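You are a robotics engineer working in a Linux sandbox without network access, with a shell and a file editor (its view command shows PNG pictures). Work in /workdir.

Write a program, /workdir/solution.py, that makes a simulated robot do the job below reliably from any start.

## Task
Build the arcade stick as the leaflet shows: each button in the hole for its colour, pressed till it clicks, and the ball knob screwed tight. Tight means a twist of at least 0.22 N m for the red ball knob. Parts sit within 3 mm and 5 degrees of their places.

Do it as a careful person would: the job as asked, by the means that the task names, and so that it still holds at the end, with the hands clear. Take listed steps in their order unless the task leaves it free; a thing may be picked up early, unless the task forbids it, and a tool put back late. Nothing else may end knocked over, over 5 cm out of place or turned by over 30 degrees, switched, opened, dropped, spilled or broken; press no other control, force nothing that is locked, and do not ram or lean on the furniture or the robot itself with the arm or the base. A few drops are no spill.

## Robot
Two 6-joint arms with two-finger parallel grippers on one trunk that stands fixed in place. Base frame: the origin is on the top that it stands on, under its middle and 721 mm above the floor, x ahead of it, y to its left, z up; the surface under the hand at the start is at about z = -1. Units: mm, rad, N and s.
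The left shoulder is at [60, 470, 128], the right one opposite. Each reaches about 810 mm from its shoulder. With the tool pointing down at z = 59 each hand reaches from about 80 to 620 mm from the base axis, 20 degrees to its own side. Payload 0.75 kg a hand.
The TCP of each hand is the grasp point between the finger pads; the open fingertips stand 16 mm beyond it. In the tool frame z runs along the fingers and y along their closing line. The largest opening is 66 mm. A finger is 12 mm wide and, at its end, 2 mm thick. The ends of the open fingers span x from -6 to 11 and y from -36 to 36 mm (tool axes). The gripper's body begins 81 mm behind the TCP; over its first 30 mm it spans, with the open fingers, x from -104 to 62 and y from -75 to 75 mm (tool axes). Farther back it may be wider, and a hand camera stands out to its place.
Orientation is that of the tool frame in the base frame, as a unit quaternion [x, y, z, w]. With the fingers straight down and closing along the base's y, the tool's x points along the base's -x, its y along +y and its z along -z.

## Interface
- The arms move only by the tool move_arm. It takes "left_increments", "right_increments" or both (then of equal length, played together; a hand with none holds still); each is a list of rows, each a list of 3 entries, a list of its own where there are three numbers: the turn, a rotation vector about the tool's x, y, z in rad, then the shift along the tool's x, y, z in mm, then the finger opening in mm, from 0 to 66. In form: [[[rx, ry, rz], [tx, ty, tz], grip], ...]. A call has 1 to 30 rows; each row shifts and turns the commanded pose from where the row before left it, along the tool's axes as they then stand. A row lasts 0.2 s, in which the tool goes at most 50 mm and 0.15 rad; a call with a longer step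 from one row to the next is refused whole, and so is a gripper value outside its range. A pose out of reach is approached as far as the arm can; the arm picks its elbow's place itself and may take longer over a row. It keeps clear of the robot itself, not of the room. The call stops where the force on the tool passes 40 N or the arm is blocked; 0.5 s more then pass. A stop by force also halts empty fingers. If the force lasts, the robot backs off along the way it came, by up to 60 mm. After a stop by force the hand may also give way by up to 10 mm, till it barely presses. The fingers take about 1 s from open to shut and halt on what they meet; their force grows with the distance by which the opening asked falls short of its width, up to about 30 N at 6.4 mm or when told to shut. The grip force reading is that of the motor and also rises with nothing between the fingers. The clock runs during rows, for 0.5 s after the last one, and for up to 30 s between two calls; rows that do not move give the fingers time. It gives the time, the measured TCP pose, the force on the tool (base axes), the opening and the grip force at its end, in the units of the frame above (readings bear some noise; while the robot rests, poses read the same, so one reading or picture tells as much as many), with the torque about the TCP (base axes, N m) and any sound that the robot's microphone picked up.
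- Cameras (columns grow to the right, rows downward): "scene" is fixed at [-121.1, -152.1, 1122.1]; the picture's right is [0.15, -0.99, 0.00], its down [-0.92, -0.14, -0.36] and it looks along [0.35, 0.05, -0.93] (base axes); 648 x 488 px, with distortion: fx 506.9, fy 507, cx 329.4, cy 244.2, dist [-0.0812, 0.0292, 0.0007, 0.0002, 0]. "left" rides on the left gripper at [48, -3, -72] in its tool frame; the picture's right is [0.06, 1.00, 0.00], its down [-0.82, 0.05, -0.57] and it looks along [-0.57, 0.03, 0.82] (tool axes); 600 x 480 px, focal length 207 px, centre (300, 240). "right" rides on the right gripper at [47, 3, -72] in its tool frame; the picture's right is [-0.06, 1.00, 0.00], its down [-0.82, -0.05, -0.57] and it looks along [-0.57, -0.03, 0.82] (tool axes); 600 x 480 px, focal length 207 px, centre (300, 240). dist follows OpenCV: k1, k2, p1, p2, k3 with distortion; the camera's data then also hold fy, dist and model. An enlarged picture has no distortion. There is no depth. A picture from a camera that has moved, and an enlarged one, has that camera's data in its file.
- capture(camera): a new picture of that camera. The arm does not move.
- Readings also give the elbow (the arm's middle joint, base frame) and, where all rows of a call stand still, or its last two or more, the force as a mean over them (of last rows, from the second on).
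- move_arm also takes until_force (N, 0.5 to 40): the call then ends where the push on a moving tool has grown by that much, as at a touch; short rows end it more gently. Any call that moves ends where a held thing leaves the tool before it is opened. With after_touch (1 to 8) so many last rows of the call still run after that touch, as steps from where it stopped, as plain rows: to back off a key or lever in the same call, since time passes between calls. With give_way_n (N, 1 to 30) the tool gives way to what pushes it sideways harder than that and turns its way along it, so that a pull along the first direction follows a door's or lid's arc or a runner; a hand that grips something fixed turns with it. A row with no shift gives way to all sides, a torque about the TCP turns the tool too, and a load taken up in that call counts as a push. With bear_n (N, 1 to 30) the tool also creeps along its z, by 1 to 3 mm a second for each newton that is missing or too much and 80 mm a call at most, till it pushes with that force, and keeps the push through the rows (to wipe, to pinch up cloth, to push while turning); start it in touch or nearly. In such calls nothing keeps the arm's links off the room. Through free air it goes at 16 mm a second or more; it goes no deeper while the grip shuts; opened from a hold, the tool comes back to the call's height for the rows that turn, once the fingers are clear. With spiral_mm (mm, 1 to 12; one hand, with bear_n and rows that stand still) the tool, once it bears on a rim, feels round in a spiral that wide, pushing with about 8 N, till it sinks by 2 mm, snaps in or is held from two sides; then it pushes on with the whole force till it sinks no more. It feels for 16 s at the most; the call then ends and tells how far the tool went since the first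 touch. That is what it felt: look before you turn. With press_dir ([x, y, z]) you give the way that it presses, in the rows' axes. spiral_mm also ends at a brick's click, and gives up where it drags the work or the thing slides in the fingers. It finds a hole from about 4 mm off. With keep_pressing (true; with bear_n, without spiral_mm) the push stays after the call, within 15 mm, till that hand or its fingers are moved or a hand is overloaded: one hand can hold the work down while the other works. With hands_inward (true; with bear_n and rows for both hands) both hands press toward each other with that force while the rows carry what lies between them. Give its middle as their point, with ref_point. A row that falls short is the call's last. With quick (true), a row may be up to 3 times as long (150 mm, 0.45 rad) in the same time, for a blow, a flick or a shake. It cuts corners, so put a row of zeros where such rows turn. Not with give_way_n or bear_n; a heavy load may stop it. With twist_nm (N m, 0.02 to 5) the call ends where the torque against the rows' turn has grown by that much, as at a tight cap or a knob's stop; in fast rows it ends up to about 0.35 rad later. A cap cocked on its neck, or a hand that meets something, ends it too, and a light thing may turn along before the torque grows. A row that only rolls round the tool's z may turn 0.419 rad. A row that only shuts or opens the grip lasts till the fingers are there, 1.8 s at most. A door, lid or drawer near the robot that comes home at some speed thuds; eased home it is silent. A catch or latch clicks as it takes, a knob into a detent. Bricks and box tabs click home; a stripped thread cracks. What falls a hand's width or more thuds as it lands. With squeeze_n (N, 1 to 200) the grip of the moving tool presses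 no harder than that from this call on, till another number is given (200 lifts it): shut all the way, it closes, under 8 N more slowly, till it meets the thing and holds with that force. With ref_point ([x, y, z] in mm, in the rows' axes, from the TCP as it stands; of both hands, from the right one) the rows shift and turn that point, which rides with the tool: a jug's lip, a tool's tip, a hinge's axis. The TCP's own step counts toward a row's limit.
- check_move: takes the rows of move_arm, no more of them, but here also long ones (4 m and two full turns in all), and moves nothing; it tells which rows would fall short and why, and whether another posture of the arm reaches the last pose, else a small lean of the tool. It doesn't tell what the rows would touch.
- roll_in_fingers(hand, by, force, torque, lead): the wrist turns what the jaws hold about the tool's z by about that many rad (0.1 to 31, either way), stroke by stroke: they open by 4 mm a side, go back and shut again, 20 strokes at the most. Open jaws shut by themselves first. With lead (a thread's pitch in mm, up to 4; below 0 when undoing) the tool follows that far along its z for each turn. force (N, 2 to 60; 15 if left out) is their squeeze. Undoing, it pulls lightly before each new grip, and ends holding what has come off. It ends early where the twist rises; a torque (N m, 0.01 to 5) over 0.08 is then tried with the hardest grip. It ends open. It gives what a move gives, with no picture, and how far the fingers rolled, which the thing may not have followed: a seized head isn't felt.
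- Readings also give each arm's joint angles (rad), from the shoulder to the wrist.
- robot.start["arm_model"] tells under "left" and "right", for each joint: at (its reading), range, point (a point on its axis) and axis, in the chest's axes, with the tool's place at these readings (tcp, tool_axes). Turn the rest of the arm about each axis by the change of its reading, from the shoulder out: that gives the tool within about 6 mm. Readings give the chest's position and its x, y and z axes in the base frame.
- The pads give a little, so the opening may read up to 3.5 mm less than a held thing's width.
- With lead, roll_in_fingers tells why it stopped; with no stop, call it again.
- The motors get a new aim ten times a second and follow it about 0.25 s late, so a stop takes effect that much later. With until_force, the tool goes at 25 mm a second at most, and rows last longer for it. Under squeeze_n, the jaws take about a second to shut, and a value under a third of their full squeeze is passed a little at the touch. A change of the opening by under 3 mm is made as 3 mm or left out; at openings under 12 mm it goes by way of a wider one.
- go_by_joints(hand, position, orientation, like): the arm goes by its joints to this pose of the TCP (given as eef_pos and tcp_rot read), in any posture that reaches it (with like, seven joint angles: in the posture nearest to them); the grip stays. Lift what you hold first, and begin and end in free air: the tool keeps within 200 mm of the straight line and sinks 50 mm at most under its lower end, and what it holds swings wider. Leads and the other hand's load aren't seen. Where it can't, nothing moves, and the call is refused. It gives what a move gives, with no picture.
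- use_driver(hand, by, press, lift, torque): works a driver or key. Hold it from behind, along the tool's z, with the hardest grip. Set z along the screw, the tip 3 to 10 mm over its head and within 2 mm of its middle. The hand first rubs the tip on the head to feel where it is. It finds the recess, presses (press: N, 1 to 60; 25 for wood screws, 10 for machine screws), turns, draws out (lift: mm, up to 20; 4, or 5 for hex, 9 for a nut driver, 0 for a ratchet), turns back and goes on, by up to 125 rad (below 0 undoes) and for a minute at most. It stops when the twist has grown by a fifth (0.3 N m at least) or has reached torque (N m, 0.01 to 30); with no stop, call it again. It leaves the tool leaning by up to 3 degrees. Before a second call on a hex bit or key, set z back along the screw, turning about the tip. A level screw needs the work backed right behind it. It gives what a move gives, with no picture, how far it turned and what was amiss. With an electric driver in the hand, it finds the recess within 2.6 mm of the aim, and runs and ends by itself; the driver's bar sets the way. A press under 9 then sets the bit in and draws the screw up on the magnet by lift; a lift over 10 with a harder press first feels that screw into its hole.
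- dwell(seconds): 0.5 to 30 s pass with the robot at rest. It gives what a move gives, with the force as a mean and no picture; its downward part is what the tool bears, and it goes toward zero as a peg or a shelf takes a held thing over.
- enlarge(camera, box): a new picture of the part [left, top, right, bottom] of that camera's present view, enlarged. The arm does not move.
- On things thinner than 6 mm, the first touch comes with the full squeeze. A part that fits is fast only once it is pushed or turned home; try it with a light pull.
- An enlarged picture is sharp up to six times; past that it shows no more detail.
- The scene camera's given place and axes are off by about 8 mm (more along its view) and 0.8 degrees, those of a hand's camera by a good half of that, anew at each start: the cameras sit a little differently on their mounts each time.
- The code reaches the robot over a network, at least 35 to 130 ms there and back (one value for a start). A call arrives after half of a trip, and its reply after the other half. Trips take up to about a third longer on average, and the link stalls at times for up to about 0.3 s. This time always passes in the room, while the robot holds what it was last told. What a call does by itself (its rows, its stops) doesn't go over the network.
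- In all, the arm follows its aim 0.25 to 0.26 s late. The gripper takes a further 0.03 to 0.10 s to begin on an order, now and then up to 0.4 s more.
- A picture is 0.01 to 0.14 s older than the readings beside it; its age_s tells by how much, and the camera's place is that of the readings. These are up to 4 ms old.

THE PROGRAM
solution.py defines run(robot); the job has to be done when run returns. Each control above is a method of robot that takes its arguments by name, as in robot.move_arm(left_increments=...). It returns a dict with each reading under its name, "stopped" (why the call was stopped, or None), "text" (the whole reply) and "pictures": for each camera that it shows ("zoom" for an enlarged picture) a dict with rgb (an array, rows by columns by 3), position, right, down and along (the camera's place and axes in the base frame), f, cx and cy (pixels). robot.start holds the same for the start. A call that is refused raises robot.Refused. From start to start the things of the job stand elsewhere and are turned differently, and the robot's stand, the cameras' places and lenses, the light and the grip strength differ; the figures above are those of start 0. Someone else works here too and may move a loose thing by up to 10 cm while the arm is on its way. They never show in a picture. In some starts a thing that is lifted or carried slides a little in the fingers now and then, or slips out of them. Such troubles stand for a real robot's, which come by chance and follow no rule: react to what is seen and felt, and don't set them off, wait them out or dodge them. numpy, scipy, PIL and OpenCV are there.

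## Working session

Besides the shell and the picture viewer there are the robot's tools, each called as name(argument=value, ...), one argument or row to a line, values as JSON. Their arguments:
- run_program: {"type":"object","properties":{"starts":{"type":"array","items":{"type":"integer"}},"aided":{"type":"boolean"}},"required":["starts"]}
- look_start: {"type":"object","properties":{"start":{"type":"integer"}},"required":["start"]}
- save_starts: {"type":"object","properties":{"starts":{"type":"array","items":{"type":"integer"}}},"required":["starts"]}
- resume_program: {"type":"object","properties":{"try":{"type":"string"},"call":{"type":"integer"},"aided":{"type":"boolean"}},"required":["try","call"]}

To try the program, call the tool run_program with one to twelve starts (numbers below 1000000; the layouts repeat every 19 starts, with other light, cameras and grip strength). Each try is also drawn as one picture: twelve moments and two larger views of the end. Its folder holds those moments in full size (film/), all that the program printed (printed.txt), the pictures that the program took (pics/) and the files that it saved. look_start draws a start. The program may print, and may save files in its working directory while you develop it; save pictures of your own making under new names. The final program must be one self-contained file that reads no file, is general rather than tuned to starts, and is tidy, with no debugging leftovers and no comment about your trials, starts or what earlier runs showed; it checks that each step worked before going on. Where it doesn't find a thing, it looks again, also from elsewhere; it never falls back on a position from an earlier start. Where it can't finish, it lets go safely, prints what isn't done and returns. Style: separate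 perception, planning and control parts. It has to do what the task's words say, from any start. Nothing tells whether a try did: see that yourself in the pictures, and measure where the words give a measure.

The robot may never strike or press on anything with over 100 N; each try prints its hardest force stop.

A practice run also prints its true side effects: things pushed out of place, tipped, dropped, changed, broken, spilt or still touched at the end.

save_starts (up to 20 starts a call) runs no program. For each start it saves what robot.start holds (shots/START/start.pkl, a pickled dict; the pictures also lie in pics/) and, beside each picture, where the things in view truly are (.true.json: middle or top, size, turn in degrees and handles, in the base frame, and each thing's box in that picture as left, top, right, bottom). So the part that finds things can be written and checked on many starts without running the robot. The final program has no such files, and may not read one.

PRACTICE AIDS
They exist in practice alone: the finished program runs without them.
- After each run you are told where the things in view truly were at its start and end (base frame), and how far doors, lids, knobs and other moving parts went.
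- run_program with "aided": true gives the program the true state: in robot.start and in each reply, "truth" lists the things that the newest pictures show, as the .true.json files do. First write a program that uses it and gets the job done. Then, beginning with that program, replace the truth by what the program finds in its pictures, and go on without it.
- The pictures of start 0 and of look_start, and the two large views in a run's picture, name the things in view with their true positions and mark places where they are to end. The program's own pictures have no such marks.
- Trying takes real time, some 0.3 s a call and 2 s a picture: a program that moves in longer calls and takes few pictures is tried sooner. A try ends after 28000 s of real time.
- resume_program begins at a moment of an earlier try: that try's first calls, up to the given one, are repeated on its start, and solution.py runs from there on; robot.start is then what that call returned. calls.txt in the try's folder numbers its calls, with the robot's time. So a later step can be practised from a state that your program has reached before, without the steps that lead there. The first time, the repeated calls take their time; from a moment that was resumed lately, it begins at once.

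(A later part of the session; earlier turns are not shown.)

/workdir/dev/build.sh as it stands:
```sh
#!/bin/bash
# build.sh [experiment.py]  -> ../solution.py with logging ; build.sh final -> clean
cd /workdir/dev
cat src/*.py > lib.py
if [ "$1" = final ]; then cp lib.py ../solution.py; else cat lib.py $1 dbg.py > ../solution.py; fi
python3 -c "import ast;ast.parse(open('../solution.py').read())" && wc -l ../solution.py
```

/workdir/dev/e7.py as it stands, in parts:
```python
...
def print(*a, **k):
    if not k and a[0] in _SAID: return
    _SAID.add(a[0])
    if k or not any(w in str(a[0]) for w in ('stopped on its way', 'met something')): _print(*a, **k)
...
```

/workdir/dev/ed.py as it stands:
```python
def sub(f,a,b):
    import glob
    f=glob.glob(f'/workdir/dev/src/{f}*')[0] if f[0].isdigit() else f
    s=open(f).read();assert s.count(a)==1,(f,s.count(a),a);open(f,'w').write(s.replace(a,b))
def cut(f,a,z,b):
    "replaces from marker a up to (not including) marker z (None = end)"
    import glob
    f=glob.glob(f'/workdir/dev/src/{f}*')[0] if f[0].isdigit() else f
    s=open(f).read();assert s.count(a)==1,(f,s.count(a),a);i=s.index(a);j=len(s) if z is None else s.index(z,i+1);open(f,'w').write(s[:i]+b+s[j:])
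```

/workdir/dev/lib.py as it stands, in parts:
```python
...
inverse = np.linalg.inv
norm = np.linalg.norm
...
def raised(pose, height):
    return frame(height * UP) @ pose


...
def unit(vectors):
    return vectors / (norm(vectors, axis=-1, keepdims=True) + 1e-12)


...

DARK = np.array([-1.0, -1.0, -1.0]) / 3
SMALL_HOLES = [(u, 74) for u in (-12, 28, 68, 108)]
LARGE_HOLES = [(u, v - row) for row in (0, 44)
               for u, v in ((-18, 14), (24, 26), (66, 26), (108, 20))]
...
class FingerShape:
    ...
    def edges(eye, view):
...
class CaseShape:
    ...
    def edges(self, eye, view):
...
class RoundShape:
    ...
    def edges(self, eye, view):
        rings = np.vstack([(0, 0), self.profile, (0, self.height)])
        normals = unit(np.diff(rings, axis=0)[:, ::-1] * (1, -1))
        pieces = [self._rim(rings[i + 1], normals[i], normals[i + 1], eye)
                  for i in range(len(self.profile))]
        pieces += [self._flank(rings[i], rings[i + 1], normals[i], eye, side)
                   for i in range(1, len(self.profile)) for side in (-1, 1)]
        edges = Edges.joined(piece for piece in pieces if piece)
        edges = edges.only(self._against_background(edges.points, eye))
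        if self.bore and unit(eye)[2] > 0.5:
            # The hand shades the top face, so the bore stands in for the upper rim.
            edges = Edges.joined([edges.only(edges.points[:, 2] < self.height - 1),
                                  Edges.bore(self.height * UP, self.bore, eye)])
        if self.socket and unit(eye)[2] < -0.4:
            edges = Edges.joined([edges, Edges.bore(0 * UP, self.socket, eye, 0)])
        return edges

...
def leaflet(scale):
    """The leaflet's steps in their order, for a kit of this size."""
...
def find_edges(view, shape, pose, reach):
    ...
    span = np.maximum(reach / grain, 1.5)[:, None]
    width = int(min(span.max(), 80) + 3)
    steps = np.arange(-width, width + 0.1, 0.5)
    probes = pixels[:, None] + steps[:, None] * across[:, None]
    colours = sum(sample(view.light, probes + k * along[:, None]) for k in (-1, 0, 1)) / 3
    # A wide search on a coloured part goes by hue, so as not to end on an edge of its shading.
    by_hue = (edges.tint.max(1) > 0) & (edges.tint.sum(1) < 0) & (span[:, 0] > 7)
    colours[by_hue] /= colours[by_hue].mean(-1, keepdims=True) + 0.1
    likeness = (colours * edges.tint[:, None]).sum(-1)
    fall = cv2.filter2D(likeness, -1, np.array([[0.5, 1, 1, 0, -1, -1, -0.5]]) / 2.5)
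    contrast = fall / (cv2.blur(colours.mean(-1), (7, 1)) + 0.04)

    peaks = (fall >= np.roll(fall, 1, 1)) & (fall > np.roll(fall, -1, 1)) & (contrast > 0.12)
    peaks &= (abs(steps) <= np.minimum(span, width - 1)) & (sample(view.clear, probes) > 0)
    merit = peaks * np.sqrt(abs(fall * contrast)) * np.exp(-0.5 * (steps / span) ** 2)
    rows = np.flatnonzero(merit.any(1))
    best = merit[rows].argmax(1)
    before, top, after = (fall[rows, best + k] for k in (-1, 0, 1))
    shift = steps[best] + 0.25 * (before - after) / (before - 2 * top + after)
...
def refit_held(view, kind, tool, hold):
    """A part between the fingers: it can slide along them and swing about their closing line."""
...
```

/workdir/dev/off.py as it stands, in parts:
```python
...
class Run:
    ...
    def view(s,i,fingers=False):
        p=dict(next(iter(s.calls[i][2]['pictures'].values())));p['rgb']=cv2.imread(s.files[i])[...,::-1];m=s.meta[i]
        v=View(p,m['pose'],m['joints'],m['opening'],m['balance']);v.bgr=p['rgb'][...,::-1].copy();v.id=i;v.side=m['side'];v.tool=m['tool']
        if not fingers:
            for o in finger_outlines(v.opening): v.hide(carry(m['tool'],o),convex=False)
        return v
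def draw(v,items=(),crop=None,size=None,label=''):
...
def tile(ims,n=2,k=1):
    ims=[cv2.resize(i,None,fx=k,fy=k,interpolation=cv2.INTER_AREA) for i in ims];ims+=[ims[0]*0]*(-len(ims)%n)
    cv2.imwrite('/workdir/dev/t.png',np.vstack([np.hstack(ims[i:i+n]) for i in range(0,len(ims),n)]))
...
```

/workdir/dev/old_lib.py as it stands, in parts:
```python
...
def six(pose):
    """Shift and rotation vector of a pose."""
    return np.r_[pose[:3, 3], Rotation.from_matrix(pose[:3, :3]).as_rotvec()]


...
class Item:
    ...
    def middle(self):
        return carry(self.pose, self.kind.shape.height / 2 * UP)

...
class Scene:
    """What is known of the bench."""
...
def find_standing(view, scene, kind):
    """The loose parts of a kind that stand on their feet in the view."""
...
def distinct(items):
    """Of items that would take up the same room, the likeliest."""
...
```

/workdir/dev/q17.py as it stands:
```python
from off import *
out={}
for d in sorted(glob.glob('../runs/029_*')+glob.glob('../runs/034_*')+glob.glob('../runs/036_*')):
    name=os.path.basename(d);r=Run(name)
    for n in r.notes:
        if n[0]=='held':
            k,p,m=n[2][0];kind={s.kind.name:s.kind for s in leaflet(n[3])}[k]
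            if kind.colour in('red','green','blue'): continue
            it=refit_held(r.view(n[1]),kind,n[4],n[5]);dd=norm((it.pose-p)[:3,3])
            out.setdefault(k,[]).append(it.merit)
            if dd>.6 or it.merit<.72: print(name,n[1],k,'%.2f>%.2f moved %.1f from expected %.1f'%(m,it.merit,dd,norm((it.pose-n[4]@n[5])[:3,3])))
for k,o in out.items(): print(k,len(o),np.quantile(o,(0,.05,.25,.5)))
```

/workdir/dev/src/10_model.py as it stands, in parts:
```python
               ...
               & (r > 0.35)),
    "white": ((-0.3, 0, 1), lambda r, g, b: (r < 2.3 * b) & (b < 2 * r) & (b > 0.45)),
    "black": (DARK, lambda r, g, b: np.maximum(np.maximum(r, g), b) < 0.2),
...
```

View /workdir/dev/t.png

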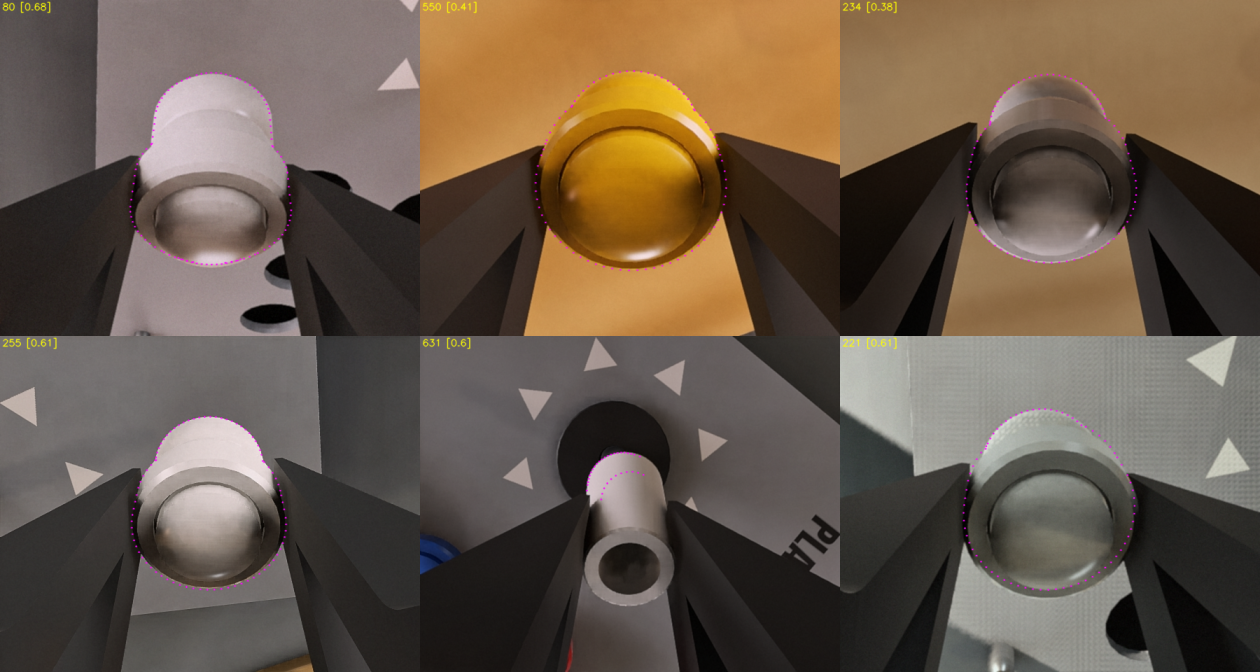

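```bash
cd /workdir/dev && cp lib.py old_lib.py && cp -r src src_036b && python3 - <<'E'
from ed import *
sub('10','DARK = np.array([-1.0, -1.0, -1.0]) / 3\n','DARK = np.array([-1.0, -1.0, -1.0]) / 3\nANY = np.zeros(3)  # the tint of an edge at which the colour may change either way\n')
sub('10','''        if self.socket and unit(eye)[2] < -0.4:''','''        elif self.tint.sum() > 0 and view.opening < 2 * self.radius + 1:
            # In the hand's shade, a white top may be darker than what lies behind it.
            edges.tint[edges.points[:, 2] > 0.7 * self.height] = ANY
        if self.socket and unit(eye)[2] < -0.4:''')
sub('20','''    likeness = (colours * edges.tint[:, None]).sum(-1)
    fall = cv2.filter2D(likeness, -1, np.array([[0.5, 1, 1, 0, -1, -1, -0.5]]) / 2.5)
''','''    falls = cv2.filter2D(colours, -1, np.array([[0.5, 1, 1, 0, -1, -1, -0.5]]) / 2.5)
    fall = np.where(edges.tint.any(1)[:, None], (falls * edges.tint[:, None]).sum(-1),
                    abs(falls).max(-1))
''')
E
./build.sh; cat > q18.py <<'E'
from off import *
import old_lib
out={};rng=np.random.default_rng(0)
for d in sorted(glob.glob('../runs/029_*')+glob.glob('../runs/034_*')+glob.glob('../runs/036_*')):
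    name=os.path.basename(d);r=Run(name)
    for n in r.notes:
        if n[0]=='held' and n[2][0][0]=='small white button':
            k,p,m=n[2][0];v=r.view(n[1]);res=[]
            off=inverse(n[4])@raised(n[4]@n[5],rng.uniform(1,6))
            for L in(old_lib,lib):
                kind=L.leaflet(n[3])[0].kind
                it=L.refit_held(v,kind,n[4],n[5]);i2=L.refit_held(v,kind,n[4],off)
                res.append((it.merit,norm((it.pose-n[4]@n[5])[:2,3]),norm((it.pose-i2.pose)[:2,3]),it.pose))
                out.setdefault(L.__name__,[]).append(res[-1][:3])
            dd=norm((res[0][3]-res[1][3])[:3,3])
            if dd>.7 or res[1][0]<.72: print(name,n[1],'%.2f>%.2f moved %.1f from expected %.1f>%.1f'%(res[0][0],res[1][0],dd,res[0][1],res[1][1]))
for k,o in out.items(): print(k,len(o));print(np.quantile(o,(0,.05,.5,.9,.97,1),axis=0).T)
E
python3 q18.py
```

```text
2223 ../solution.py
029_start0 193 1.00>1.00 moved 0.8 from expected 0.3>0.5
029_start0 216 0.85>0.98 moved 0.8 from expected 0.2>0.2
029_start1 225 0.95>0.95 moved 0.8 from expected 0.4>0.6
029_start13 199 0.91>0.96 moved 0.8 from expected 0.1>0.2
029_start15 194 0.95>1.00 moved 0.9 from expected 0.2>0.6
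029_start15 215 0.89>1.00 moved 0.8 from expected 0.4>0.6
029_start16 183 0.98>0.97 moved 0.7 from expected 0.3>0.5
029_start16 204 0.87>0.98 moved 0.9 from expected 0.1>0.4
029_start17 176 0.88>1.00 moved 0.7 from expected 0.1>0.2
029_start23 229 0.96>0.98 moved 0.8 from expected 0.3>0.1
029_start23 248 0.91>0.96 moved 0.8 from expected 0.0>0.2
029_start27 210 0.84>0.98 moved 0.8 from expected 0.1>0.2
029_start27 228 0.88>1.00 moved 0.8 from expected 0.2>0.0
029_start5 238 0.89>0.96 moved 0.7 from expected 0.1>0.2
029_start8 216 0.96>0.98 moved 0.7 from expected 0.1>0.1
029_start8 218 0.73>1.00 moved 0.8 from expected 0.1>0.2
029_start8 237 0.88>0.98 moved 0.8 from expected 0.3>0.6
034_start100 239 0.96>0.95 moved 0.9 from expected 0.4>0.7
034_start101 63 1.00>0.98 moved 0.8 from expected 0.7>0.5
034_start102 64 0.71>1.00 moved 0.8 from expected 0.1>0.2
034_start102 80 0.68>0.91 moved 1.1 from expected 1.2>0.4
034_start102 243 0.70>1.00 moved 0.8 from expected 0.1>0.1
034_start102 260 0.69>0.88 moved 1.5 from expected 0.2>0.5
034_start103 215 0.89>0.96 moved 0.9 from expected 0.0>0.2
034_start103 245 0.89>1.00 moved 0.7 from expected 0.4>0.6
034_start104 194 1.00>0.96 moved 0.9 from expected 0.3>0.6
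034_start104 217 0.89>0.98 moved 0.7 from expected 0.1>0.2
034_start106 180 0.81>0.89 moved 0.7 from expected 0.3>0.0
034_start107 208 0.96>0.96 moved 0.8 from expected 0.2>0.4
034_start107 210 0.86>0.95 moved 0.9 from expected 0.1>0.2
034_start107 229 0.93>0.98 moved 0.8 from expected 0.3>0.0
034_start108 189 0.81>1.00 moved 0.7 from expected 0.0>0.2
034_start108 210 0.86>0.88 moved 1.0 from expected 0.2>0.3
034_start109 216 0.79>0.98 moved 0.7 from expected 0.1>0.1
034_start109 235 0.89>0.96 moved 1.0 from expected 0.1>0.3
034_start110 204 0.85>0.96 moved 0.9 from expected 0.2>0.1
034_start111 209 0.91>1.00 moved 0.9 from expected 0.0>0.3
036_start100 232 0.96>0.96 moved 1.0 from expected 0.2>0.5
036_start113 64 0.69>0.70 moved 0.0 from expected 0.2>0.2
036_start113 234 0.55>0.59 moved 0.0 from expected 0.3>0.3
036_start113 255 0.61>0.98 moved 1.4 from expected 0.3>0.2
036_start114 230 0.84>0.98 moved 0.8 from expected 0.2>0.4
036_start115 209 0.98>1.00 moved 0.8 from expected 0.2>0.4
036_start115 230 0.93>1.00 moved 0.8 from expected 0.1>0.3
036_start117 221 0.61>0.84 moved 3.1 from expected 1.2>0.2
036_start117 239 0.64>0.95 moved 2.7 from expected 1.1>0.3
036_start122 211 0.85>0.96 moved 0.7 from expected 0.1>0.2
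036_start122 230 0.86>1.00 moved 0.8 from expected 0.2>0.1
036_start124 224 0.98>1.00 moved 0.7 from expected 0.3>0.5
036_start128 252 0.86>0.98 moved 0.8 from expected 0.8>1.0
old_lib 216
[[0.55 0.75 0.93 0.98 1.   1.  ]
 [0.   0.02 0.1  0.4  0.81 1.3 ]
 [0.   0.   0.02 0.03 0.07 1.76]]
lib 216
[[0.59 0.87 0.96 1.   1.   1.  ]
 [0.   0.01 0.13 0.48 0.72 1.31]
 [0.   0.   0.02 0.05 0.19 0.29]]
```

```bash
cd /workdir/dev && cat > q19.py <<'E'
from off import *
import old_lib
ims=[]
for name,i in [('029_start15',194),('029_start15',215)]:
    r=Run(name);n=[n for n in r.notes if n[0]=='held' and n[1]==i][0];v=r.view(i);k=leaflet(n[3])[0].kind
    a,b=[L.refit_held(v,L.leaflet(n[3])[0].kind,n[4],n[5]) for L in(old_lib,lib)]
    print(six(inverse(n[4])@a.pose),six(inverse(n[4])@b.pose),six(n[5]))
    ims.append(draw(v,[(k.shape,a.pose),(k.shape,b.pose)],(a.middle,24),750))
tile(ims)
E
python3 q19.py
```

```text
[ 2.29  0.06 31.53  0.    3.14 -0.  ] [ 1.99  0.07 32.36  0.    3.14 -0.  ] [ 2.53  0.   31.49 -0.   -3.14 -0.  ]
[ 2.83  0.06 31.63  0.01  3.13 -0.01] [ 2.55  0.04 32.38  0.01  3.13 -0.01] [ 3.18  0.   31.37  0.01  3.13 -0.  ]
```

View /workdir/dev/t.png

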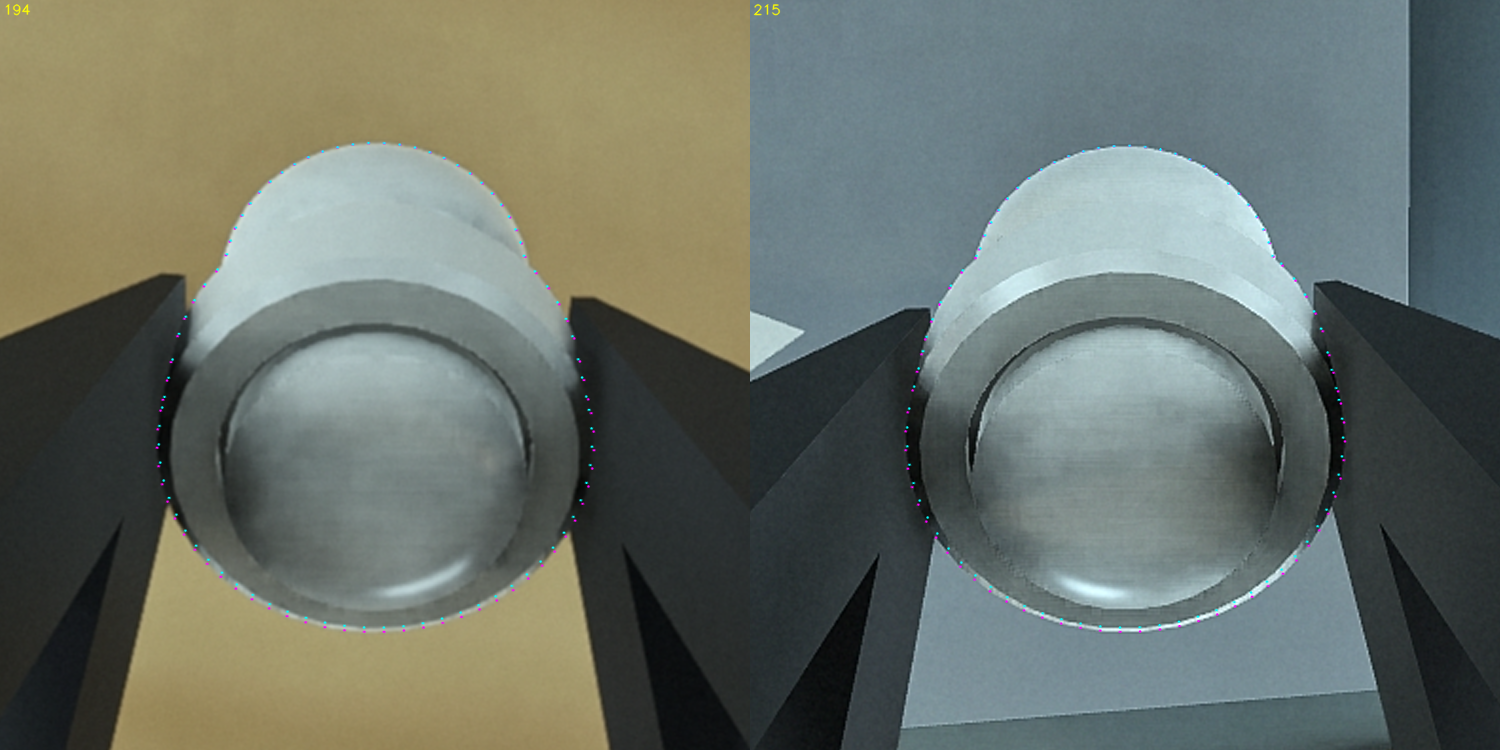

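```bash
cd /workdir/dev && rm -r src && cp -r src_036b src && python3 - <<'E'
from ed import *
sub('10','(b < 2 * r) & (b > 0.45)','(b < 2 * r) & (b > 0.33)')
E
./build.sh; cp good_034.py old_lib.py; python3 q17.py; cat > q20.py <<'E'
from off import *
import old_lib,collections
# first surveys of each board: compares the parts found with the kit's list
for d in sorted(sum((glob.glob(f'../runs/{p}_*') for p in sys.argv[1:]),[])):
    name=os.path.basename(d);r=Run(name);P=[n for n in r.notes if n[0]=='parts']
    for side in('left','right'):
        ns=[n for n in P if r.meta[n[1]]['side']==side][:2]
        if not ns: continue
        res=[]
        for L in(lib,):
            st=L.leaflet(ns[0][3]);sc=L.Scene(ns[0][4],ns[0][3]);sc.fitted=st[:ns[0][5]];seen=[]
            for n,y in zip(ns,(230,360)):
                v=r.view(n[1]);T=np.array([290,y*(1 if side=='left' else -1)])
                seen=L.distinct([i for i in seen if norm(i.middle[:2]-T)>70]+[i for k in dict.fromkeys(s.kind for s in st[n[5]:]) for i in L.find_standing(v,sc,k)])
            want=collections.Counter(s.kind.name for s in st[n[5]:] if s.kind.side==side);got=collections.Counter(i.kind.name for i in seen)
            low=[(i.kind.name,round(float(i.merit),2)) for i in seen if i.merit<.75]
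            if want!=got or low: print(name,side,[n[1] for n in ns],'missing',dict(want-got),'extra',dict(got-want),low)
E
python3 q20.py 029 034 036
```

```text
2218 ../solution.py
034_start102 64 small white button 0.71>0.71 moved 0.0 from expected 0.2
034_start102 80 small white button 0.68>0.68 moved 0.0 from expected 1.3
034_start102 243 small white button 0.70>0.70 moved 0.0 from expected 0.2
034_start102 260 small white button 0.69>0.69 moved 0.0 from expected 0.6
034_start102 550 large yellow button 0.41>0.67 moved 0.0 from expected 0.5
034_start103 585 wrist rest 0.82>0.90 moved 2.4 from expected 4.1
036_start113 255 small white button 0.61>0.61 moved 0.0 from expected 0.8
036_start113 629 shaft sleeve 0.54>0.74 moved 11.0 from expected 0.4
036_start113 631 shaft sleeve 0.60>0.60 moved 0.0 from expected 0.7
036_start117 221 small white button 0.61>0.61 moved 0.0 from expected 3.5
036_start117 239 small white button 0.64>0.64 moved 0.0 from expected 2.8
036_start117 540 wrist rest 0.47>0.74 moved 0.7 from expected 2.2
small white button 216 [0.61 0.77 0.87 0.93]
small black button 222 [0.77 0.86 0.92 0.95]
large yellow button 144 [0.67 0.84 0.91 0.95]
wrist rest 72 [0.74 0.79 0.87 0.93]
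dust washer 70 [0.92 0.96 1.   1.  ]
shaft sleeve 70 [0.6  0.93 0.98 1.  ]
029_start15 left [50, 52] missing {} extra {} [('wrist rest', 0.74)]
029_start16 left [56, 58] missing {} extra {} [('wrist rest', 0.7)]
029_start17 left [56, 58] missing {} extra {'dust washer': 1} [('dust washer', 0.71)]
029_start5 left [50, 52] missing {} extra {} [('wrist rest', 0.69)]
034_start100 left [50, 52] missing {'wrist rest': 1} extra {} []
034_start101 left [50, 52] missing {} extra {'wrist rest': 1} [('wrist rest', 0.64)]
034_start104 left [56, 58] missing {} extra {'wrist rest': 1} [('wrist rest', 0.67)]
034_start105 left [50, 52] missing {} extra {'wrist rest': 1} [('wrist rest', 0.73), ('wrist rest', 0.61)]
034_start108 left [50, 52] missing {} extra {} [('wrist rest', 0.68)]
034_start109 left [50, 52] missing {} extra {'shaft sleeve': 1} [('shaft sleeve', 0.64)]
034_start110 left [50, 52] missing {} extra {} [('wrist rest', 0.71)]
034_start111 left [56, 58] missing {} extra {} [('wrist rest', 0.69)]
036_start100 left [50, 52] missing {} extra {} [('wrist rest', 0.66)]
036_start113 left [50, 52] missing {} extra {} [('small white button', 0.62)]
036_start117 left [56, 58] missing {} extra {} [('wrist rest', 0.68)]
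036_start119 left [50, 52] missing {} extra {} [('wrist rest', 0.7)]
036_start124 left [50, 52] missing {} extra {'wrist rest': 1} [('wrist rest', 0.64)]
```

```bash
cd /workdir/dev && cat src/00_head.py src/30_plan.py src/40_control.py
```

```text
"""Builds the arcade stick: twelve buttons, wrist rest, dust washer, sleeve and ball knob.

The file has five parts: geometry, the kit and the hand as models, perception, planning
and control; the job at its end ties them together. Units are mm, rad, N and s.
"""
import itertools
from dataclasses import dataclass, field

import cv2
import numpy as np
from scipy.optimize import least_squares
from scipy.spatial import KDTree
from scipy.spatial.transform import Rotation

inverse = np.linalg.inv
norm = np.linalg.norm
UP = np.array([0.0, 0.0, 1.0])


# ======================================================================================
# Geometry
# ======================================================================================

def rotation(vector):
    return cv2.Rodrigues(np.array(vector, float))[0]


def frame(shift=(0, 0, 0), turn=(0, 0, 0)):
    """A 4 x 4 pose from a shift and a rotation vector or matrix."""
    pose = np.eye(4)
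    pose[:3, :3] = turn if np.ndim(turn) == 2 else rotation(turn)
    pose[:3, 3] = shift
    return pose


def six(pose):
    """Shift and rotation vector of a pose."""
    return np.r_[pose[:3, 3], Rotation.from_matrix(pose[:3, :3]).as_rotvec()]


def carry(pose, points):
    return np.asarray(points, float) @ pose[:3, :3].T + pose[:3, 3]


def raised(pose, height):
    return frame(height * UP) @ pose


def at_height(pose, height):
    return raised(pose, height - pose[2, 3])


def unit(vectors):
    return vectors / (norm(vectors, axis=-1, keepdims=True) + 1e-12)


def wrapped(angle):
    return (angle + np.pi) % (2 * np.pi) - np.pi


def bearing(vector):
    return np.arctan2(vector[1], vector[0])


def spokes(count):
    """Level unit vectors all round."""
    angles = np.linspace(0, 2 * np.pi, count, endpoint=False)
    return np.c_[np.cos(angles), np.sin(angles), 0 * angles]


def tilt(pose):
    return np.arccos(np.clip(pose[2, 2], -1, 1))


def toppling(pose):
    """The shortest turn from the vertical to a pose's z axis, as a rotation vector."""
    return tilt(pose) * unit(np.cross(UP, pose[:3, 2]))


def yaw(pose):
    """A pose's turn about the vertical once it is stood upright."""
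    return bearing(rotation(-toppling(pose)) @ pose[:3, 0])


def upright(pose):
    return frame(pose[:3, 3], yaw(pose) * UP)


def apart(first, second):
    """Level distance between two poses."""
    return norm(first[:2, 3] - second[:2, 3])


def between(first, second, share):
    turn = six(inverse(first) @ second)[3:]
    return frame(first[:3, 3] + share * (second[:3, 3] - first[:3, 3]),
                 first[:3, :3] @ rotation(share * turn))


def pointing_down(position, heading, lean=0.0):
    """A tool pose; the camera looks along the heading, and a lean swings the fingers that way."""
    turn = rotation(heading * UP) @ rotation([0, -lean, 0]) @ np.diag([-1.0, 1.0, -1.0])
    return frame(position, turn)


class Chain:
    """Kinematics of one arm."""

    JOINTS = [0, 1, 3, 4, 5, 6]

    def __init__(self, model, chest):
        self.home = np.array(model["at"])[self.JOINTS]
        self.limits = np.array(model["range"])[self.JOINTS]
        self.points = np.array(model["point"])[self.JOINTS] + chest
        self.axes = unit(np.array(model["axis"])[self.JOINTS])
        self.tool = frame(np.array(model["tcp"]) + chest,
                          Rotation.from_matrix(np.array(model["tool_axes"]).T).as_matrix())
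        self.shoulder = self.points[1]

    def solve(self, joints):
        """The tool's pose and the Jacobian at these joint angles."""
        link, axes, points = np.eye(4), np.empty((6, 3)), np.empty((6, 3))
        for i, (axis, point) in enumerate(zip(self.axes, self.points)):
            axes[i], points[i] = link[:3, :3] @ axis, carry(link, point)
            turn = rotation(axis * (joints[i] - self.home[i]))
            link = link @ frame(point - turn @ point, turn)
        tool = link @ self.tool
        return tool, np.vstack([np.cross(axes, tool[:3, 3] - points).T, axes.T])

    def pose_at(self, joints):
        return self.solve(joints)[0]

    def joints_for(self, goal, guess):
        """Joint angles for a tool pose, elbow up and inside the limits, or None."""
        low, high = self.limits[:, 0] + 0.08, self.limits[:, 1] - 0.08
        low[2], low[4] = 0.25, 0.2
        joints = np.array(guess, float)
        for _ in range(25):
            tool, jacobian = self.solve(joints)
            error = np.r_[goal[:3, 3] - tool[:3, 3], six(goal @ inverse(tool))[3:]]
            if norm(error[:3]) < 0.005 and norm(error[3:]) < 2e-5:
                return joints
            step = np.linalg.solve(jacobian, error)
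            joints = np.clip(joints + step / max(1.0, abs(step).max() / 0.5), low, high)
        return None


# ======================================================================================
# Planning
# ======================================================================================

HOVER = 32.0            # a hand looks at a part from this far over its grip
OFFER = 26.0            # and at a held part's place from this far over the entry
CARRY_CLEARANCE = 16.0  # room left under a travelling hand or its load
LEANS = (0, 0.2, 0.35, 0.5, 0.65)
BENDS = (0.85, 0.7, 0.62)  # of the elbow: a straighter arm moves in jerks; the last is the least
STANDING = (0, 0.15, -0.15, 0.3, -0.3)                    # slants at which a part settles upright
LYING = (1.45, -1.45, 1.2, -1.2, 1.7, -1.7, 1.95, -1.95)  # and on its side
LOOKOUT = 150.0         # a hand that looks round stays over this height
BASE_RADIUS = 100.0
STANDS = [((0, 0), 60, 700), ((60, 470), 75, 160), ((60, -470), 75, 160)]


@dataclass
class Grip:
    """How a part is taken: by which arm, at what heading, and with what lean of the tool."""

    arm: object
    heading: float
    lean: float


def column(centre, radius, low, high):
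    """Points on an upright cylinder."""
    heights = np.linspace(low, high, int((high - low) / max(6, radius / 3)) + 2)
    return RoundShape([(radius, z) for z in heights], DARK).hull() + (*centre[:2], 0)


def surface_points(item):
    if item.kind.role != "rest":
        return item.hull()
    grid = itertools.product(np.linspace(-0.5, 0.5, 29), np.linspace(-0.5, 0.5, 5), (0, 1))
    return carry(item.pose, np.array(list(grid)) * item.kind.shape.size)


def obstacles(scene, without=None):
    """What a hand must keep clear of, as one cloud of points for each thing."""
    scale, plate = scene.scale, scene.case[2, 3]
    grid = itertools.product(np.linspace(-1, 1, 49), np.linspace(-1, 1, 35), (0,))
    clouds = [carry(scene.case, np.array(list(grid)) * (*PLATE_HALF, 0) * scale)]
    for place, height in [(SHAFT, SHAFT_HEIGHT)] + [(pin, PIN_HEIGHT) for pin in PINS]:
        clouds.append(column(carry(scene.case, np.r_[place, 0] * scale), 4.5, plate,
                             plate + height * scale))
    return clouds + [surface_points(item) for item in scene.loose + scene.assembled()
                     if item is not without]


def room_round_hand(points, tool, opening):
    """About how far the nearest of the points is from the hand."""
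    x, y, z = carry(inverse(tool), points).T
    up, out = FINGERTIP[2] - z, abs(y) - opening / 2
    finger = np.max([-up, -out, (out - 1.9 - 0.44 * up) * 0.9, x - 8.7 - 0.2 * up,
                     (-1.1 - 0.38 * up - x) * 0.93, up - 100], axis=0)
    knuckle = np.max([42 - up, -out, out - 42, x - 22, -40 - x, up - 100], axis=0)
    body = np.max([97 - up, abs(y) - 78, x - 62, -104 - x, up - 220], axis=0)
    return min(finger.min(), knuckle.min(), body.min())


def room_to_robot(tool):
    """About how far the hand is from the trunk and the arms' bases."""
    return min(room_round_hand(column(centre, radius, 0, height), tool, WIDEST)
               for centre, radius, height in STANDS)


def crowding(clouds, tool, opening):
    """A cost that grows as the hand, here or on its way down, gets near things."""
    rooms = [min(room_round_hand(cloud, raised(tool, height), opening) for height in (0, 25))
             for cloud in clouds]
    by_things = np.exp(-np.maximum(rooms, -4) / 2.5).sum()
    by_robot = np.exp(-max(room_to_robot(tool), -40) / 10)
    return 6 * (by_things + by_robot)


def radial_heading(arm, point):
    return bearing(point - arm.chain.shoulder)


def reaches(arm, pose, bend=0.42):
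    """Whether the arm gets there clear of its base, elbow so bent and wrist off its stops."""
    if norm((carry(pose, WRIST_OUTLINE) - arm.chain.shoulder)[:, :2], axis=1).min() < BASE_RADIUS:
        return False
    joints = arm.posture(pose)
    return (joints is not None and bend < joints[2] < 2.9
            and joints[4] > 0.35 and abs(joints[5]) < 2.4)


def lowest_tip(tool):
    return carry(tool, FINGER_END)[:, 2].min()


def points_down_enough(tool):
    """Whether the fingertips are about level, and the rest of the hand is above them."""
    return (tool[2, 2] < -0.72 and abs(tool[2, 1]) < 0.45
            and carry(tool, BODY_CORNERS)[:, 2].min() > lowest_tip(tool) + 12)


def hold_for(kind, lean):
    """A part's pose in the tool frame when the tool leans so far from the part's axis."""
    depth = max(kind.waist - kind.tips - 4.9 * abs(np.sin(lean)), 1.0) / max(np.cos(lean), 0.5)
    return (frame(FINGERTIP - depth * np.array([0.1, 0, 1]))
            @ inverse(pointing_down(kind.waist * UP, 0, lean)))


def tool_for(pose, heading, hold):
    """The tool's pose at which a held part has the place and the axis of a pose."""
    return frame(pose[:3, 3], toppling(pose)) @ frame(turn=heading * UP) @ inverse(hold)


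def aligned(kind, pose, heading):
    """The heading itself for a turned part; for the bar, the nearest one along it."""
    if kind.role != "rest":
        return heading
    return heading + wrapped(2 * (yaw(pose) - heading)) / 2


def headings_for(arm, kind, pose):
    if kind.role == "rest":
        return wrapped(yaw(pose) + np.array([0, np.pi]))
    return radial_heading(arm, pose[:3, 3]) + np.radians(np.arange(-120, 121, 10))


def best_grip(arm, kind, pose, hold, clouds, margin, rise, liked, bend):
    """The heading at which a hand best holds a part at a pose, with its cost, or None.

    The fingers open by margin beyond the part, and the hand has to reach rise mm over it.
    """
    options = []
    for heading in headings_for(arm, kind, pose):
        tool = tool_for(pose, heading, hold)
        if (points_down_enough(tool) and reaches(arm, tool, bend)
                and reaches(arm, raised(tool, rise))):
            cost = crowding(clouds, tool, 2 * kind.shape.radius + margin) + 60 * tool[2, 1] ** 2
            options.append((cost + 0.7 * wrapped(heading - liked) ** 2, heading))
    return min(options, default=None)


def pick_heading(arm, scene, item, lean, bend):
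    """The heading for taking an upright part, or None; the hand's bulk is kept off the far edge."""
    liked = (radial_heading(arm, item.middle) - 2 * arm.outward * np.pi / 2) / 3
    best = best_grip(arm, item.kind, item.pose, hold_for(item.kind, lean), obstacles(scene, item),
                     14, HOVER, liked, bend)
    return best[1] if best and best[0] < 25 else None


def place_heading(arm, scene, kind, pose, hold, rise, bend=BENDS[-1]):
    best = best_grip(arm, kind, pose, hold, obstacles(scene), 8, rise,
                     radial_heading(arm, pose[:3, 3]), bend)


def fitting_heading(arm, scene, step, hold, bend=BENDS[-1]):
    return place_heading(arm, scene, step.kind, scene.place_of(step, step.seat + 1), hold,
                         step.entry - step.seat + OFFER, bend)


def plan_direct(arms, scene, item, step, leans, bend):
    """A grip that takes the item straight to its place, or None."""
    for lean, arm in itertools.product(leans, arms):
        if fitting_heading(arm, scene, step, hold_for(item.kind, lean), bend) is not None:
            heading = pick_heading(arm, scene, item, lean, bend)
            if heading is not None:
                return Grip(arm, heading, lean)
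    return None


def plan_relay(arms, scene, item, spot):
    """A grip that takes the item to a spot from which it can be taken anew, or None."""
    for bend, lean, arm in itertools.product(BENDS[:-1], LEANS, arms):
        heading = pick_heading(arm, scene, item, lean, bend)
        if None not in (heading, place_heading(arm, scene, item.kind, spot,
                                               hold_for(item.kind, lean), OFFER, bend)):
            return Grip(arm, heading, lean)
    return None


def slanted(kind, slant):
    """A part tipped about its y axis, resting on the origin."""
    item = Item(kind, frame(turn=(0, slant, 0)))
    return frame((-item.middle[0], 0, -item.hull()[:, 2].min())) @ item.pose


def plan_set_down(arm, scene, kind, hold, spot, slants=STANDING + LYING):
    """A heading and an attitude in which a held part can be left on a spot, or None."""
    for attitude in (slanted(kind, slant) for slant in slants):
        heading = place_heading(arm, scene, kind, spot, hold @ inverse(attitude), OFFER)
        if heading is not None:
            return heading, attitude
    return None


def plan_righting(arms, scene, item, spot):
    """A grip by which a tumbled item can be stood on a spot, or at least laid there, or None.

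    The hand leans one way to take the item and the other way to leave it.
    """
    leans = sorted(np.linspace(-2.7, 2.7, 55),
                   key=lambda lean: max(abs(lean) - 0.15, tilt(item.pose) - abs(lean)))
    for slants, lean, arm in itertools.product((STANDING, LYING), leans, arms):
        heading = pick_heading(arm, scene, item, lean, BENDS[-1])
        if heading is not None and plan_set_down(arm, scene, item.kind, hold_for(item.kind, lean),
                                                 spot, slants):
            return Grip(arm, heading, lean)
    return None


def plan_take(arms, scene, item, step):
    """The grip that is best for getting an item to its place, or None.

    A hand that would have to lean or stretch much leaves the item on the plate for the other.
    """
    if tilt(item.pose) > TUMBLED:
        return plan_righting(arms, scene, item, free_spot(arms, scene, item))
    handy = LEANS[:2] if step.kind.role == "button" else LEANS[:3]
    plans = [lambda: plan_direct(arms, scene, item, step, handy, BENDS[0]),
             lambda: plan_direct(arms, scene, item, step, LEANS[:3], BENDS[0]),
             lambda: plan_direct(arms, scene, item, step, LEANS, BENDS[1])]
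    plans.insert(1 if step.kind.role == "button" and not scene.over_plate(item.middle) else 3,
                 lambda: plan_relay(arms, scene, item, free_spot(arms, scene, item)))
    return next(filter(None, (plan() for plan in plans)), None)


def plan_visit(arms, scene, step):
    """A grip with which an empty hand gets at a part that has been put on, or None."""
    touch = scene.place_of(step, step.seat + step.kind.shape.height - step.kind.tips)
    leans = LEANS[:1] if step.kind.role == "ball" else LEANS
< truncated lines 376-388 >
...ine = np.outer(np.linspace(-1, 1, 7), (shape.hull()[:, 0].max() - shape.radius, 0, 0))

    def cost(spot):
        room = things.query(carry(spot, spine)[:, :2])[0].min() - shape.radius
        stretch = max(norm(spot[:2, 3] - arm.chain.shoulder[:2]) for arm in arms)
        return max(stretch, 500) / 40 + 30 * np.exp(-room / 8)

    places = itertools.product(np.arange(-115, 116, 10), np.arange(-72, 73, 8), (0, np.pi / 2))
    return min((scene.case @ frame(np.multiply((u, v, 0), scene.scale), turn * UP)
                for u, v, turn in places), key=cost)


def looking_at(arm, target, distance, heading, lean=0.0, ahead=0.12):
    """A tool pose whose camera sees the target at an angle ahead of the tool's axis, or None."""
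    tool = pointing_down((0, 0, 0), heading, lean)
    tool = tool @ frame(-arm.mount[:3, 3] - distance * np.array([-np.sin(ahead), 0, np.cos(ahead)]))
    axis = unit(np.cross(target - arm.chain.shoulder, UP))
    poses = (frame(target, swing * axis) @ tool for swing in np.arange(0, 1, 0.08))
    poses = (at_height(pose, max(pose[2, 3], LOOKOUT)) for pose in poses)
    return next((pose for pose in poses if reaches(arm, raised(pose, 15))
                 and pose[0, 3] > 60 and room_to_robot(pose) > 10), None)


def within_reach(arm, pose):
    """The pose, drawn in toward the shoulder as far as it must be."""
    inward = unit((arm.chain.shoulder - pose[:3, 3]) * (1, 1, 0))
    poses = [frame(inward * pull) @ pose for pull in range(0, 200, 4)]
    return next((near for near in poses if reaches(arm, near)), pose)


def route(arm, scene, goal, load=None):
    """Waypoints to a goal that take the hand and its load over whatever is on the way."""
    start, ends = arm.pose, (arm.pose, goal)
    outline = np.array([FINGERTIP + 3 * UP])
    if load:
        outline = np.vstack([outline, carry(inverse(start), load.hull())])
    spread = np.vstack([outline @ pose[:3, :3].T for pose in ends])
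    width = max(55 + 180 * max(norm(pose[:2, 2]) for pose in ends),
                norm(spread[:, :2], axis=1).max() + 15)
    points = np.vstack(obstacles(scene))
    way, offsets = (goal - start)[:2, 3], points[:, :2] - start[:2, 3]
    shares = np.clip(offsets @ way / (way @ way + 1e-9), 0, 1)
    near = norm(offsets - shares[:, None] * way, axis=1) < width
    top = points[near, 2].max(initial=scene.board + 36 * scene.scale)
    height = top + CARRY_CLEARANCE - spread[:, 2].min()
    return [within_reach(arm, at_height(pose, height)) for pose in ends
            if pose[2, 3] < height - 2] + [goal]


# ======================================================================================
# Control
# ======================================================================================

class Setback(Exception):
    """A step did not work; it may be tried again."""


class Arm:
    """One arm with its gripper and camera, moved in calibrated coordinates.

    Each joint trails its command by a band that depends on the way it last turned. The arm
    keeps track of the command, learns these bands and leads the joints by them.
    """

    STIFFNESS = np.array([300.0, 250.0, 540.0, 130.0, 130.0, 60.0])  # N m per rad
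    MARGIN = np.array([1.5, 5, 4, 0, 0, 0]) / 1000                # doubt of the bands' edges
    TOUCH = 9.0                                                   # N, well over the friction

    def __init__(self, robot, side):
        self.robot, self.side = robot, side
        self.outward = 1 if side == "left" else -1
        self.chain = Chain(robot.start["arm_model"][side], np.round(robot.start["chest position"]))
        self.offsets = np.zeros(6)
        self.balance = np.full(3, 4.0)
        self.command = self.chain.tool
        self.grip = min(WIDEST, robot.start[side + "_opening"])
        self.play_band = np.array([[-3, -27, -16, -1.5, -4.5, -4.5],
                                   [3, 2, 1.5, 1.5, 6, 4.5]]) / 1000
        self.snapped = False
        self.load = None
        self._read(robot.start)
        picture = robot.start["pictures"][side]
        self.mount = inverse(self.chain.tool) @ camera_pose(picture)
        self.lens = np.array([picture["f"], picture["cx"], picture["cy"]])

    def _call(self, control, **arguments):
        try:
            reply = control(**arguments)
        except self.robot.Refused as refusal:
            raise Setback(f"the robot refused: {refusal}") from refusal
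        heard = str(reply.get("heard") or "")
        self.snapped = (self.snapped or "snap" in heard or "click" in heard) and "pop" not in heard
        return reply

    def _read(self, reply):
        self.reply = reply
        joints = np.array(reply[self.side + "_joint angles"])[Chain.JOINTS]
        tool, jacobian = self.chain.solve(joints)
        self.joints = joints + np.linalg.pinv(jacobian[:3]) @ (reply[self.side + "_eef_pos"]
                                                               - tool[:3, 3])
        self.opening = reply[self.side + "_opening"]
        self.twist = reply[self.side + "_torque"][2]
        self.force = np.array(reply.get(self.side + "_mean force", reply[self.side + "_force"]))

    @property
    def pose(self):
        return self.chain.pose_at(self.joints + self.offsets)

    @property
    def lead(self):
        """How far each joint's command is ahead of the joint."""
        commanded = self.chain.joints_for(self.command, self.joints)
        return np.zeros(6) if commanded is None else commanded - self.joints

    def bands(self, joints):
        """The leads at which the joints turn back and on; the shoulder's grow with its load."""
        return self.play_band - np.outer((0.023, 0.006), np.eye(6)[1]) * np.sin(joints[1])

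    def joints_for(self, pose, guess):
        joints = self.chain.joints_for(pose, guess + self.offsets)
        return None if joints is None else joints - self.offsets

    def posture(self, pose):
        """The joint angles for a pose with the fingers more or less down, or None."""
        radial = radial_heading(self, pose[:3, 3])
        roll = wrapped(bearing(np.cross(pose[:3, 1], UP)) - radial)
        guess = (-self.outward * radial, 0.3, 1.4, 0, 1.4, self.outward * roll)
        return self.joints_for(pose, guess)

    def line(self, joints, goal, step):
        """Joint angles on a straight line to a goal; the wrist turns the way its stops allow."""
        last = self.posture(goal)
        if last is None:
            raise Setback(f"a pose is out of the {self.side} arm's reach")
        start = self.chain.pose_at(joints + self.offsets)
        way = six(inverse(start) @ goal)
        count = int(max(norm(way[:3]) / step, norm(way[3:]) / 0.12)) + 1
        for share in np.arange(1, count + 1) / count:
            swung = joints + share * (last - joints)
            pose = self.chain.pose_at(swung + self.offsets)
            pose[:3, 3] = between(start, goal, share)[:3, 3]
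            straight = self.joints_for(pose, swung)
            yield swung if straight is None else straight

    def look(self, box=None, fingers=False):
        """A new picture, enlarged if a box is given; the fingers are masked unless wanted."""
        if box is None:
            picture = self._call(self.robot.capture, camera=self.side)["pictures"][self.side]
        else:
            picture = self._call(self.robot.enlarge, camera=self.side, box=box)["pictures"]["zoom"]
        view = View(picture, self.pose @ self.mount, self.joints, self.opening, self.balance)
        if not fingers:
            for outline in finger_outlines(self.opening):
                view.hide(carry(self.pose, outline), convex=False)
        return view

    def look_closely(self, points, margin):
        """An enlarged picture that shows the points with so many mm round them."""
        local = carry(inverse(self.pose @ self.mount), points)
        pixels = self.lens[1:] + self.lens[0] * local[:, :2] / np.maximum(local[:, 2:], 20)
        size = np.ptp(pixels, axis=0) + 2 * margin * self.lens[0] / local[:, 2].mean()
        half = np.clip(max(size / (600, 480)), 0.25, 0.9) * np.array([300, 240])
        middle = np.clip((pixels.min(0) + pixels.max(0)) / 2, half, (600, 480) - half)
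        return self.look(np.r_[middle - half, middle + half].round().astype(int).tolist())

    def play(self, commands, pause=0, turn=0.145, **options):
        """Sends commanded poses as rows; tells whether they ran without a stop."""
        poses = [self.command]
        for goal in commands:
            start, step = poses[-1], six(inverse(poses[-1]) @ goal)
            count = int(max(norm(step[:3]) / 48, norm(step[3:]) / turn)) + 1
            poses += [between(start, goal, (k + 1) / count) for k in range(count)]
        poses += poses[-1:] * pause
        for first in range(0, len(poses) - 1, 30):
            batch = poses[first:first + 31]
            steps = [six(inverse(a) @ b) for a, b in zip(batch, batch[1:])]
            rows = [[step[3:].round(7).tolist(), step[:3].round(5).tolist(), float(self.grip)]
                    for step in steps]
            arguments = {self.side + "_increments": rows, **options}
            self._read(self._call(self.robot.move_arm, **arguments))
            self.command = batch[-1]
            if self.reply["stopped"] or "out of reach" in self.reply["text"]:
                self.rebase()
                return False
        return True

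    def follow(self, path, pause=0, **options):
        """Sends commanded joint angles."""
        return self.play([self.chain.pose_at(joints) for joints in path], pause, **options)

    def move(self, *goals, step=36.0, pause=0, grip=None):
        """Goes through the goals on straight lines in free air, by at most step mm a row."""
        joints, lead, path, run = self.joints, self.lead, [], np.zeros(6)
        for goal in goals:
            for following in self.line(joints, goal, step):
                turn, joints, bands = following - joints, following, self.bands(following)
                run = np.where(run * turn > 0, run + turn, turn)
                lead = np.clip(lead + turn / 0.002 * (bands[1] - bands[0]), *bands)
                path.append(joints + lead)
        self.grip = self.grip if grip is None else float(np.clip(grip, 0, WIDEST))
        if not self.follow(path, pause):
            raise Setback(f"the {self.side} arm was stopped on its way")
        short = np.clip(joints - self.joints, -0.005, 0.005)
        self.play_band += 0.1 * short * np.array([run < -0.02, run > 0.02])

    def levers(self, point):
        """How a point of the tool shifts, and the tool turns, for a turn of each joint."""
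        tool, jacobian = self.chain.solve(self.joints + self.offsets)
        jacobian[:3] += np.cross(jacobian[3:].T, tool[:3, :3] @ point).T
        return jacobian

    def miss(self, goal, point):
        return carry(goal, point) - carry(self.pose, point)

    def step_down(self, drop, goal, point, gain=0.7, pause=0):
        """Lowers the hand, while waist and wrist swing a point of the tool toward its goal.

        The joints stick and slip, so they follow a small correction only as part of a real move.
        """
        levers = self.levers(point)
        turn = np.linalg.solve(levers, (0, 0, -drop, 0, 0, 0))
        weights = np.diag([1, 1, 200])
        steering = np.r_[self.miss(goal, point)[:2], six(goal @ inverse(self.pose))[5]]
        steering = np.linalg.lstsq(weights @ levers[[0, 1, 5]][:, [0, 4, 5]], weights @ steering,
                                   rcond=0.15)[0]
        turn[[0, 4, 5]] += np.clip(gain * steering, -0.03, 0.03)
        low, high = self.bands(self.joints) + np.outer((1, -1), self.MARGIN)
        lead = self.lead
        swing = np.r_[turn[0], max(turn[1], 0), turn[2], 0, 0, 0] / 0.0015 * abs(high - low)
        lead = np.clip(lead + swing, np.minimum(lead, low), np.maximum(lead, high))
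        shares = np.linspace(0, 1, int(drop / 8) + 2)
        return self.follow([self.joints + lead + share * turn for share in shares], pause)

    def lower(self, goal, point, step=6.0):
        """Steps down to a goal; tells whether it got there without bearing on something."""
        gap = -self.miss(goal, point)[2]
        for _ in range(20):
            if gap < 1.0:
                return True
            drop = gap / max(round(gap / step), 1)
            unstopped = self.step_down(drop, goal, point)
            before, gap = gap, -self.miss(goal, point)[2]
            held_back = before - gap < 0.7 * drop
            if not unstopped or self.force[2] > self.TOUCH * (1 if held_back else 2):
                break
        return False

    def approach(self, goal, point, sideways):
        """Comes down on a goal in free air, and again if it ends too low or too far aside."""
        if norm(self.miss(goal, point)[:2]) > 3.5:
            self.move(raised(goal, max(-self.miss(goal, point)[2] - 8, 18)), step=12)
        for attempt in range(5):
            if attempt:
                self.move(raised(goal, 23), step=15)
            if not self.lower(goal, point):
                if self.miss(goal, point)[2] < -3:
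                    raise Setback(f"the {self.side} hand met something on its way down")
                return self.relax()
            miss = self.miss(goal, point)
            if norm(miss[:2]) < sideways + 0.15 * attempt and miss[2] < 2.2:
                return

    def press(self, force, point=FINGERTIP):
        """Bears down harder and harder up to this force, or till something snaps home."""
        for _ in range(2 + int(force / 4)):
            if self.snapped or self.force[2] > force:
                return
            more = min(7, force + 3 - self.force[2])
            turn = -more * self.levers(point)[2] / 1000 / self.STIFFNESS
            path = [self.joints + self.lead + turn * share for share in (0.5, 1)]
            if not self.follow(path, pause=2):
                return

    def spin(self, angle):
        """Rolls the wrist, clockwise from above; gives the twist against it."""
        self.play([self.command @ frame(turn=angle * share * UP) for share in (0.5, 1)], 2, 0.41)
        return self.twist

    def relax(self):
        """Takes the load off the motors, so that the hand rests where it is."""
        self.follow([self.joints + self.bands(self.joints).mean(0)])

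    def open_to(self, opening, **options):
        self.grip = float(np.clip(opening, 0, WIDEST))
        self.play([], pause=2, **options)

    def rebase(self):
        """Sets the command anew where the arm stands, after calls that leave it unknown."""
        pose = self.chain.pose_at(self.joints + self.bands(self.joints).mean(0))
        self._read(self._call(
            self.robot.go_by_joints, hand=self.side, position=pose[:3, 3].tolist(),
            orientation=Rotation.from_matrix(pose[:3, :3]).as_quat().tolist(),
            like=list(self.reply[self.side + "_joint angles"])))
        self.command = pose
```

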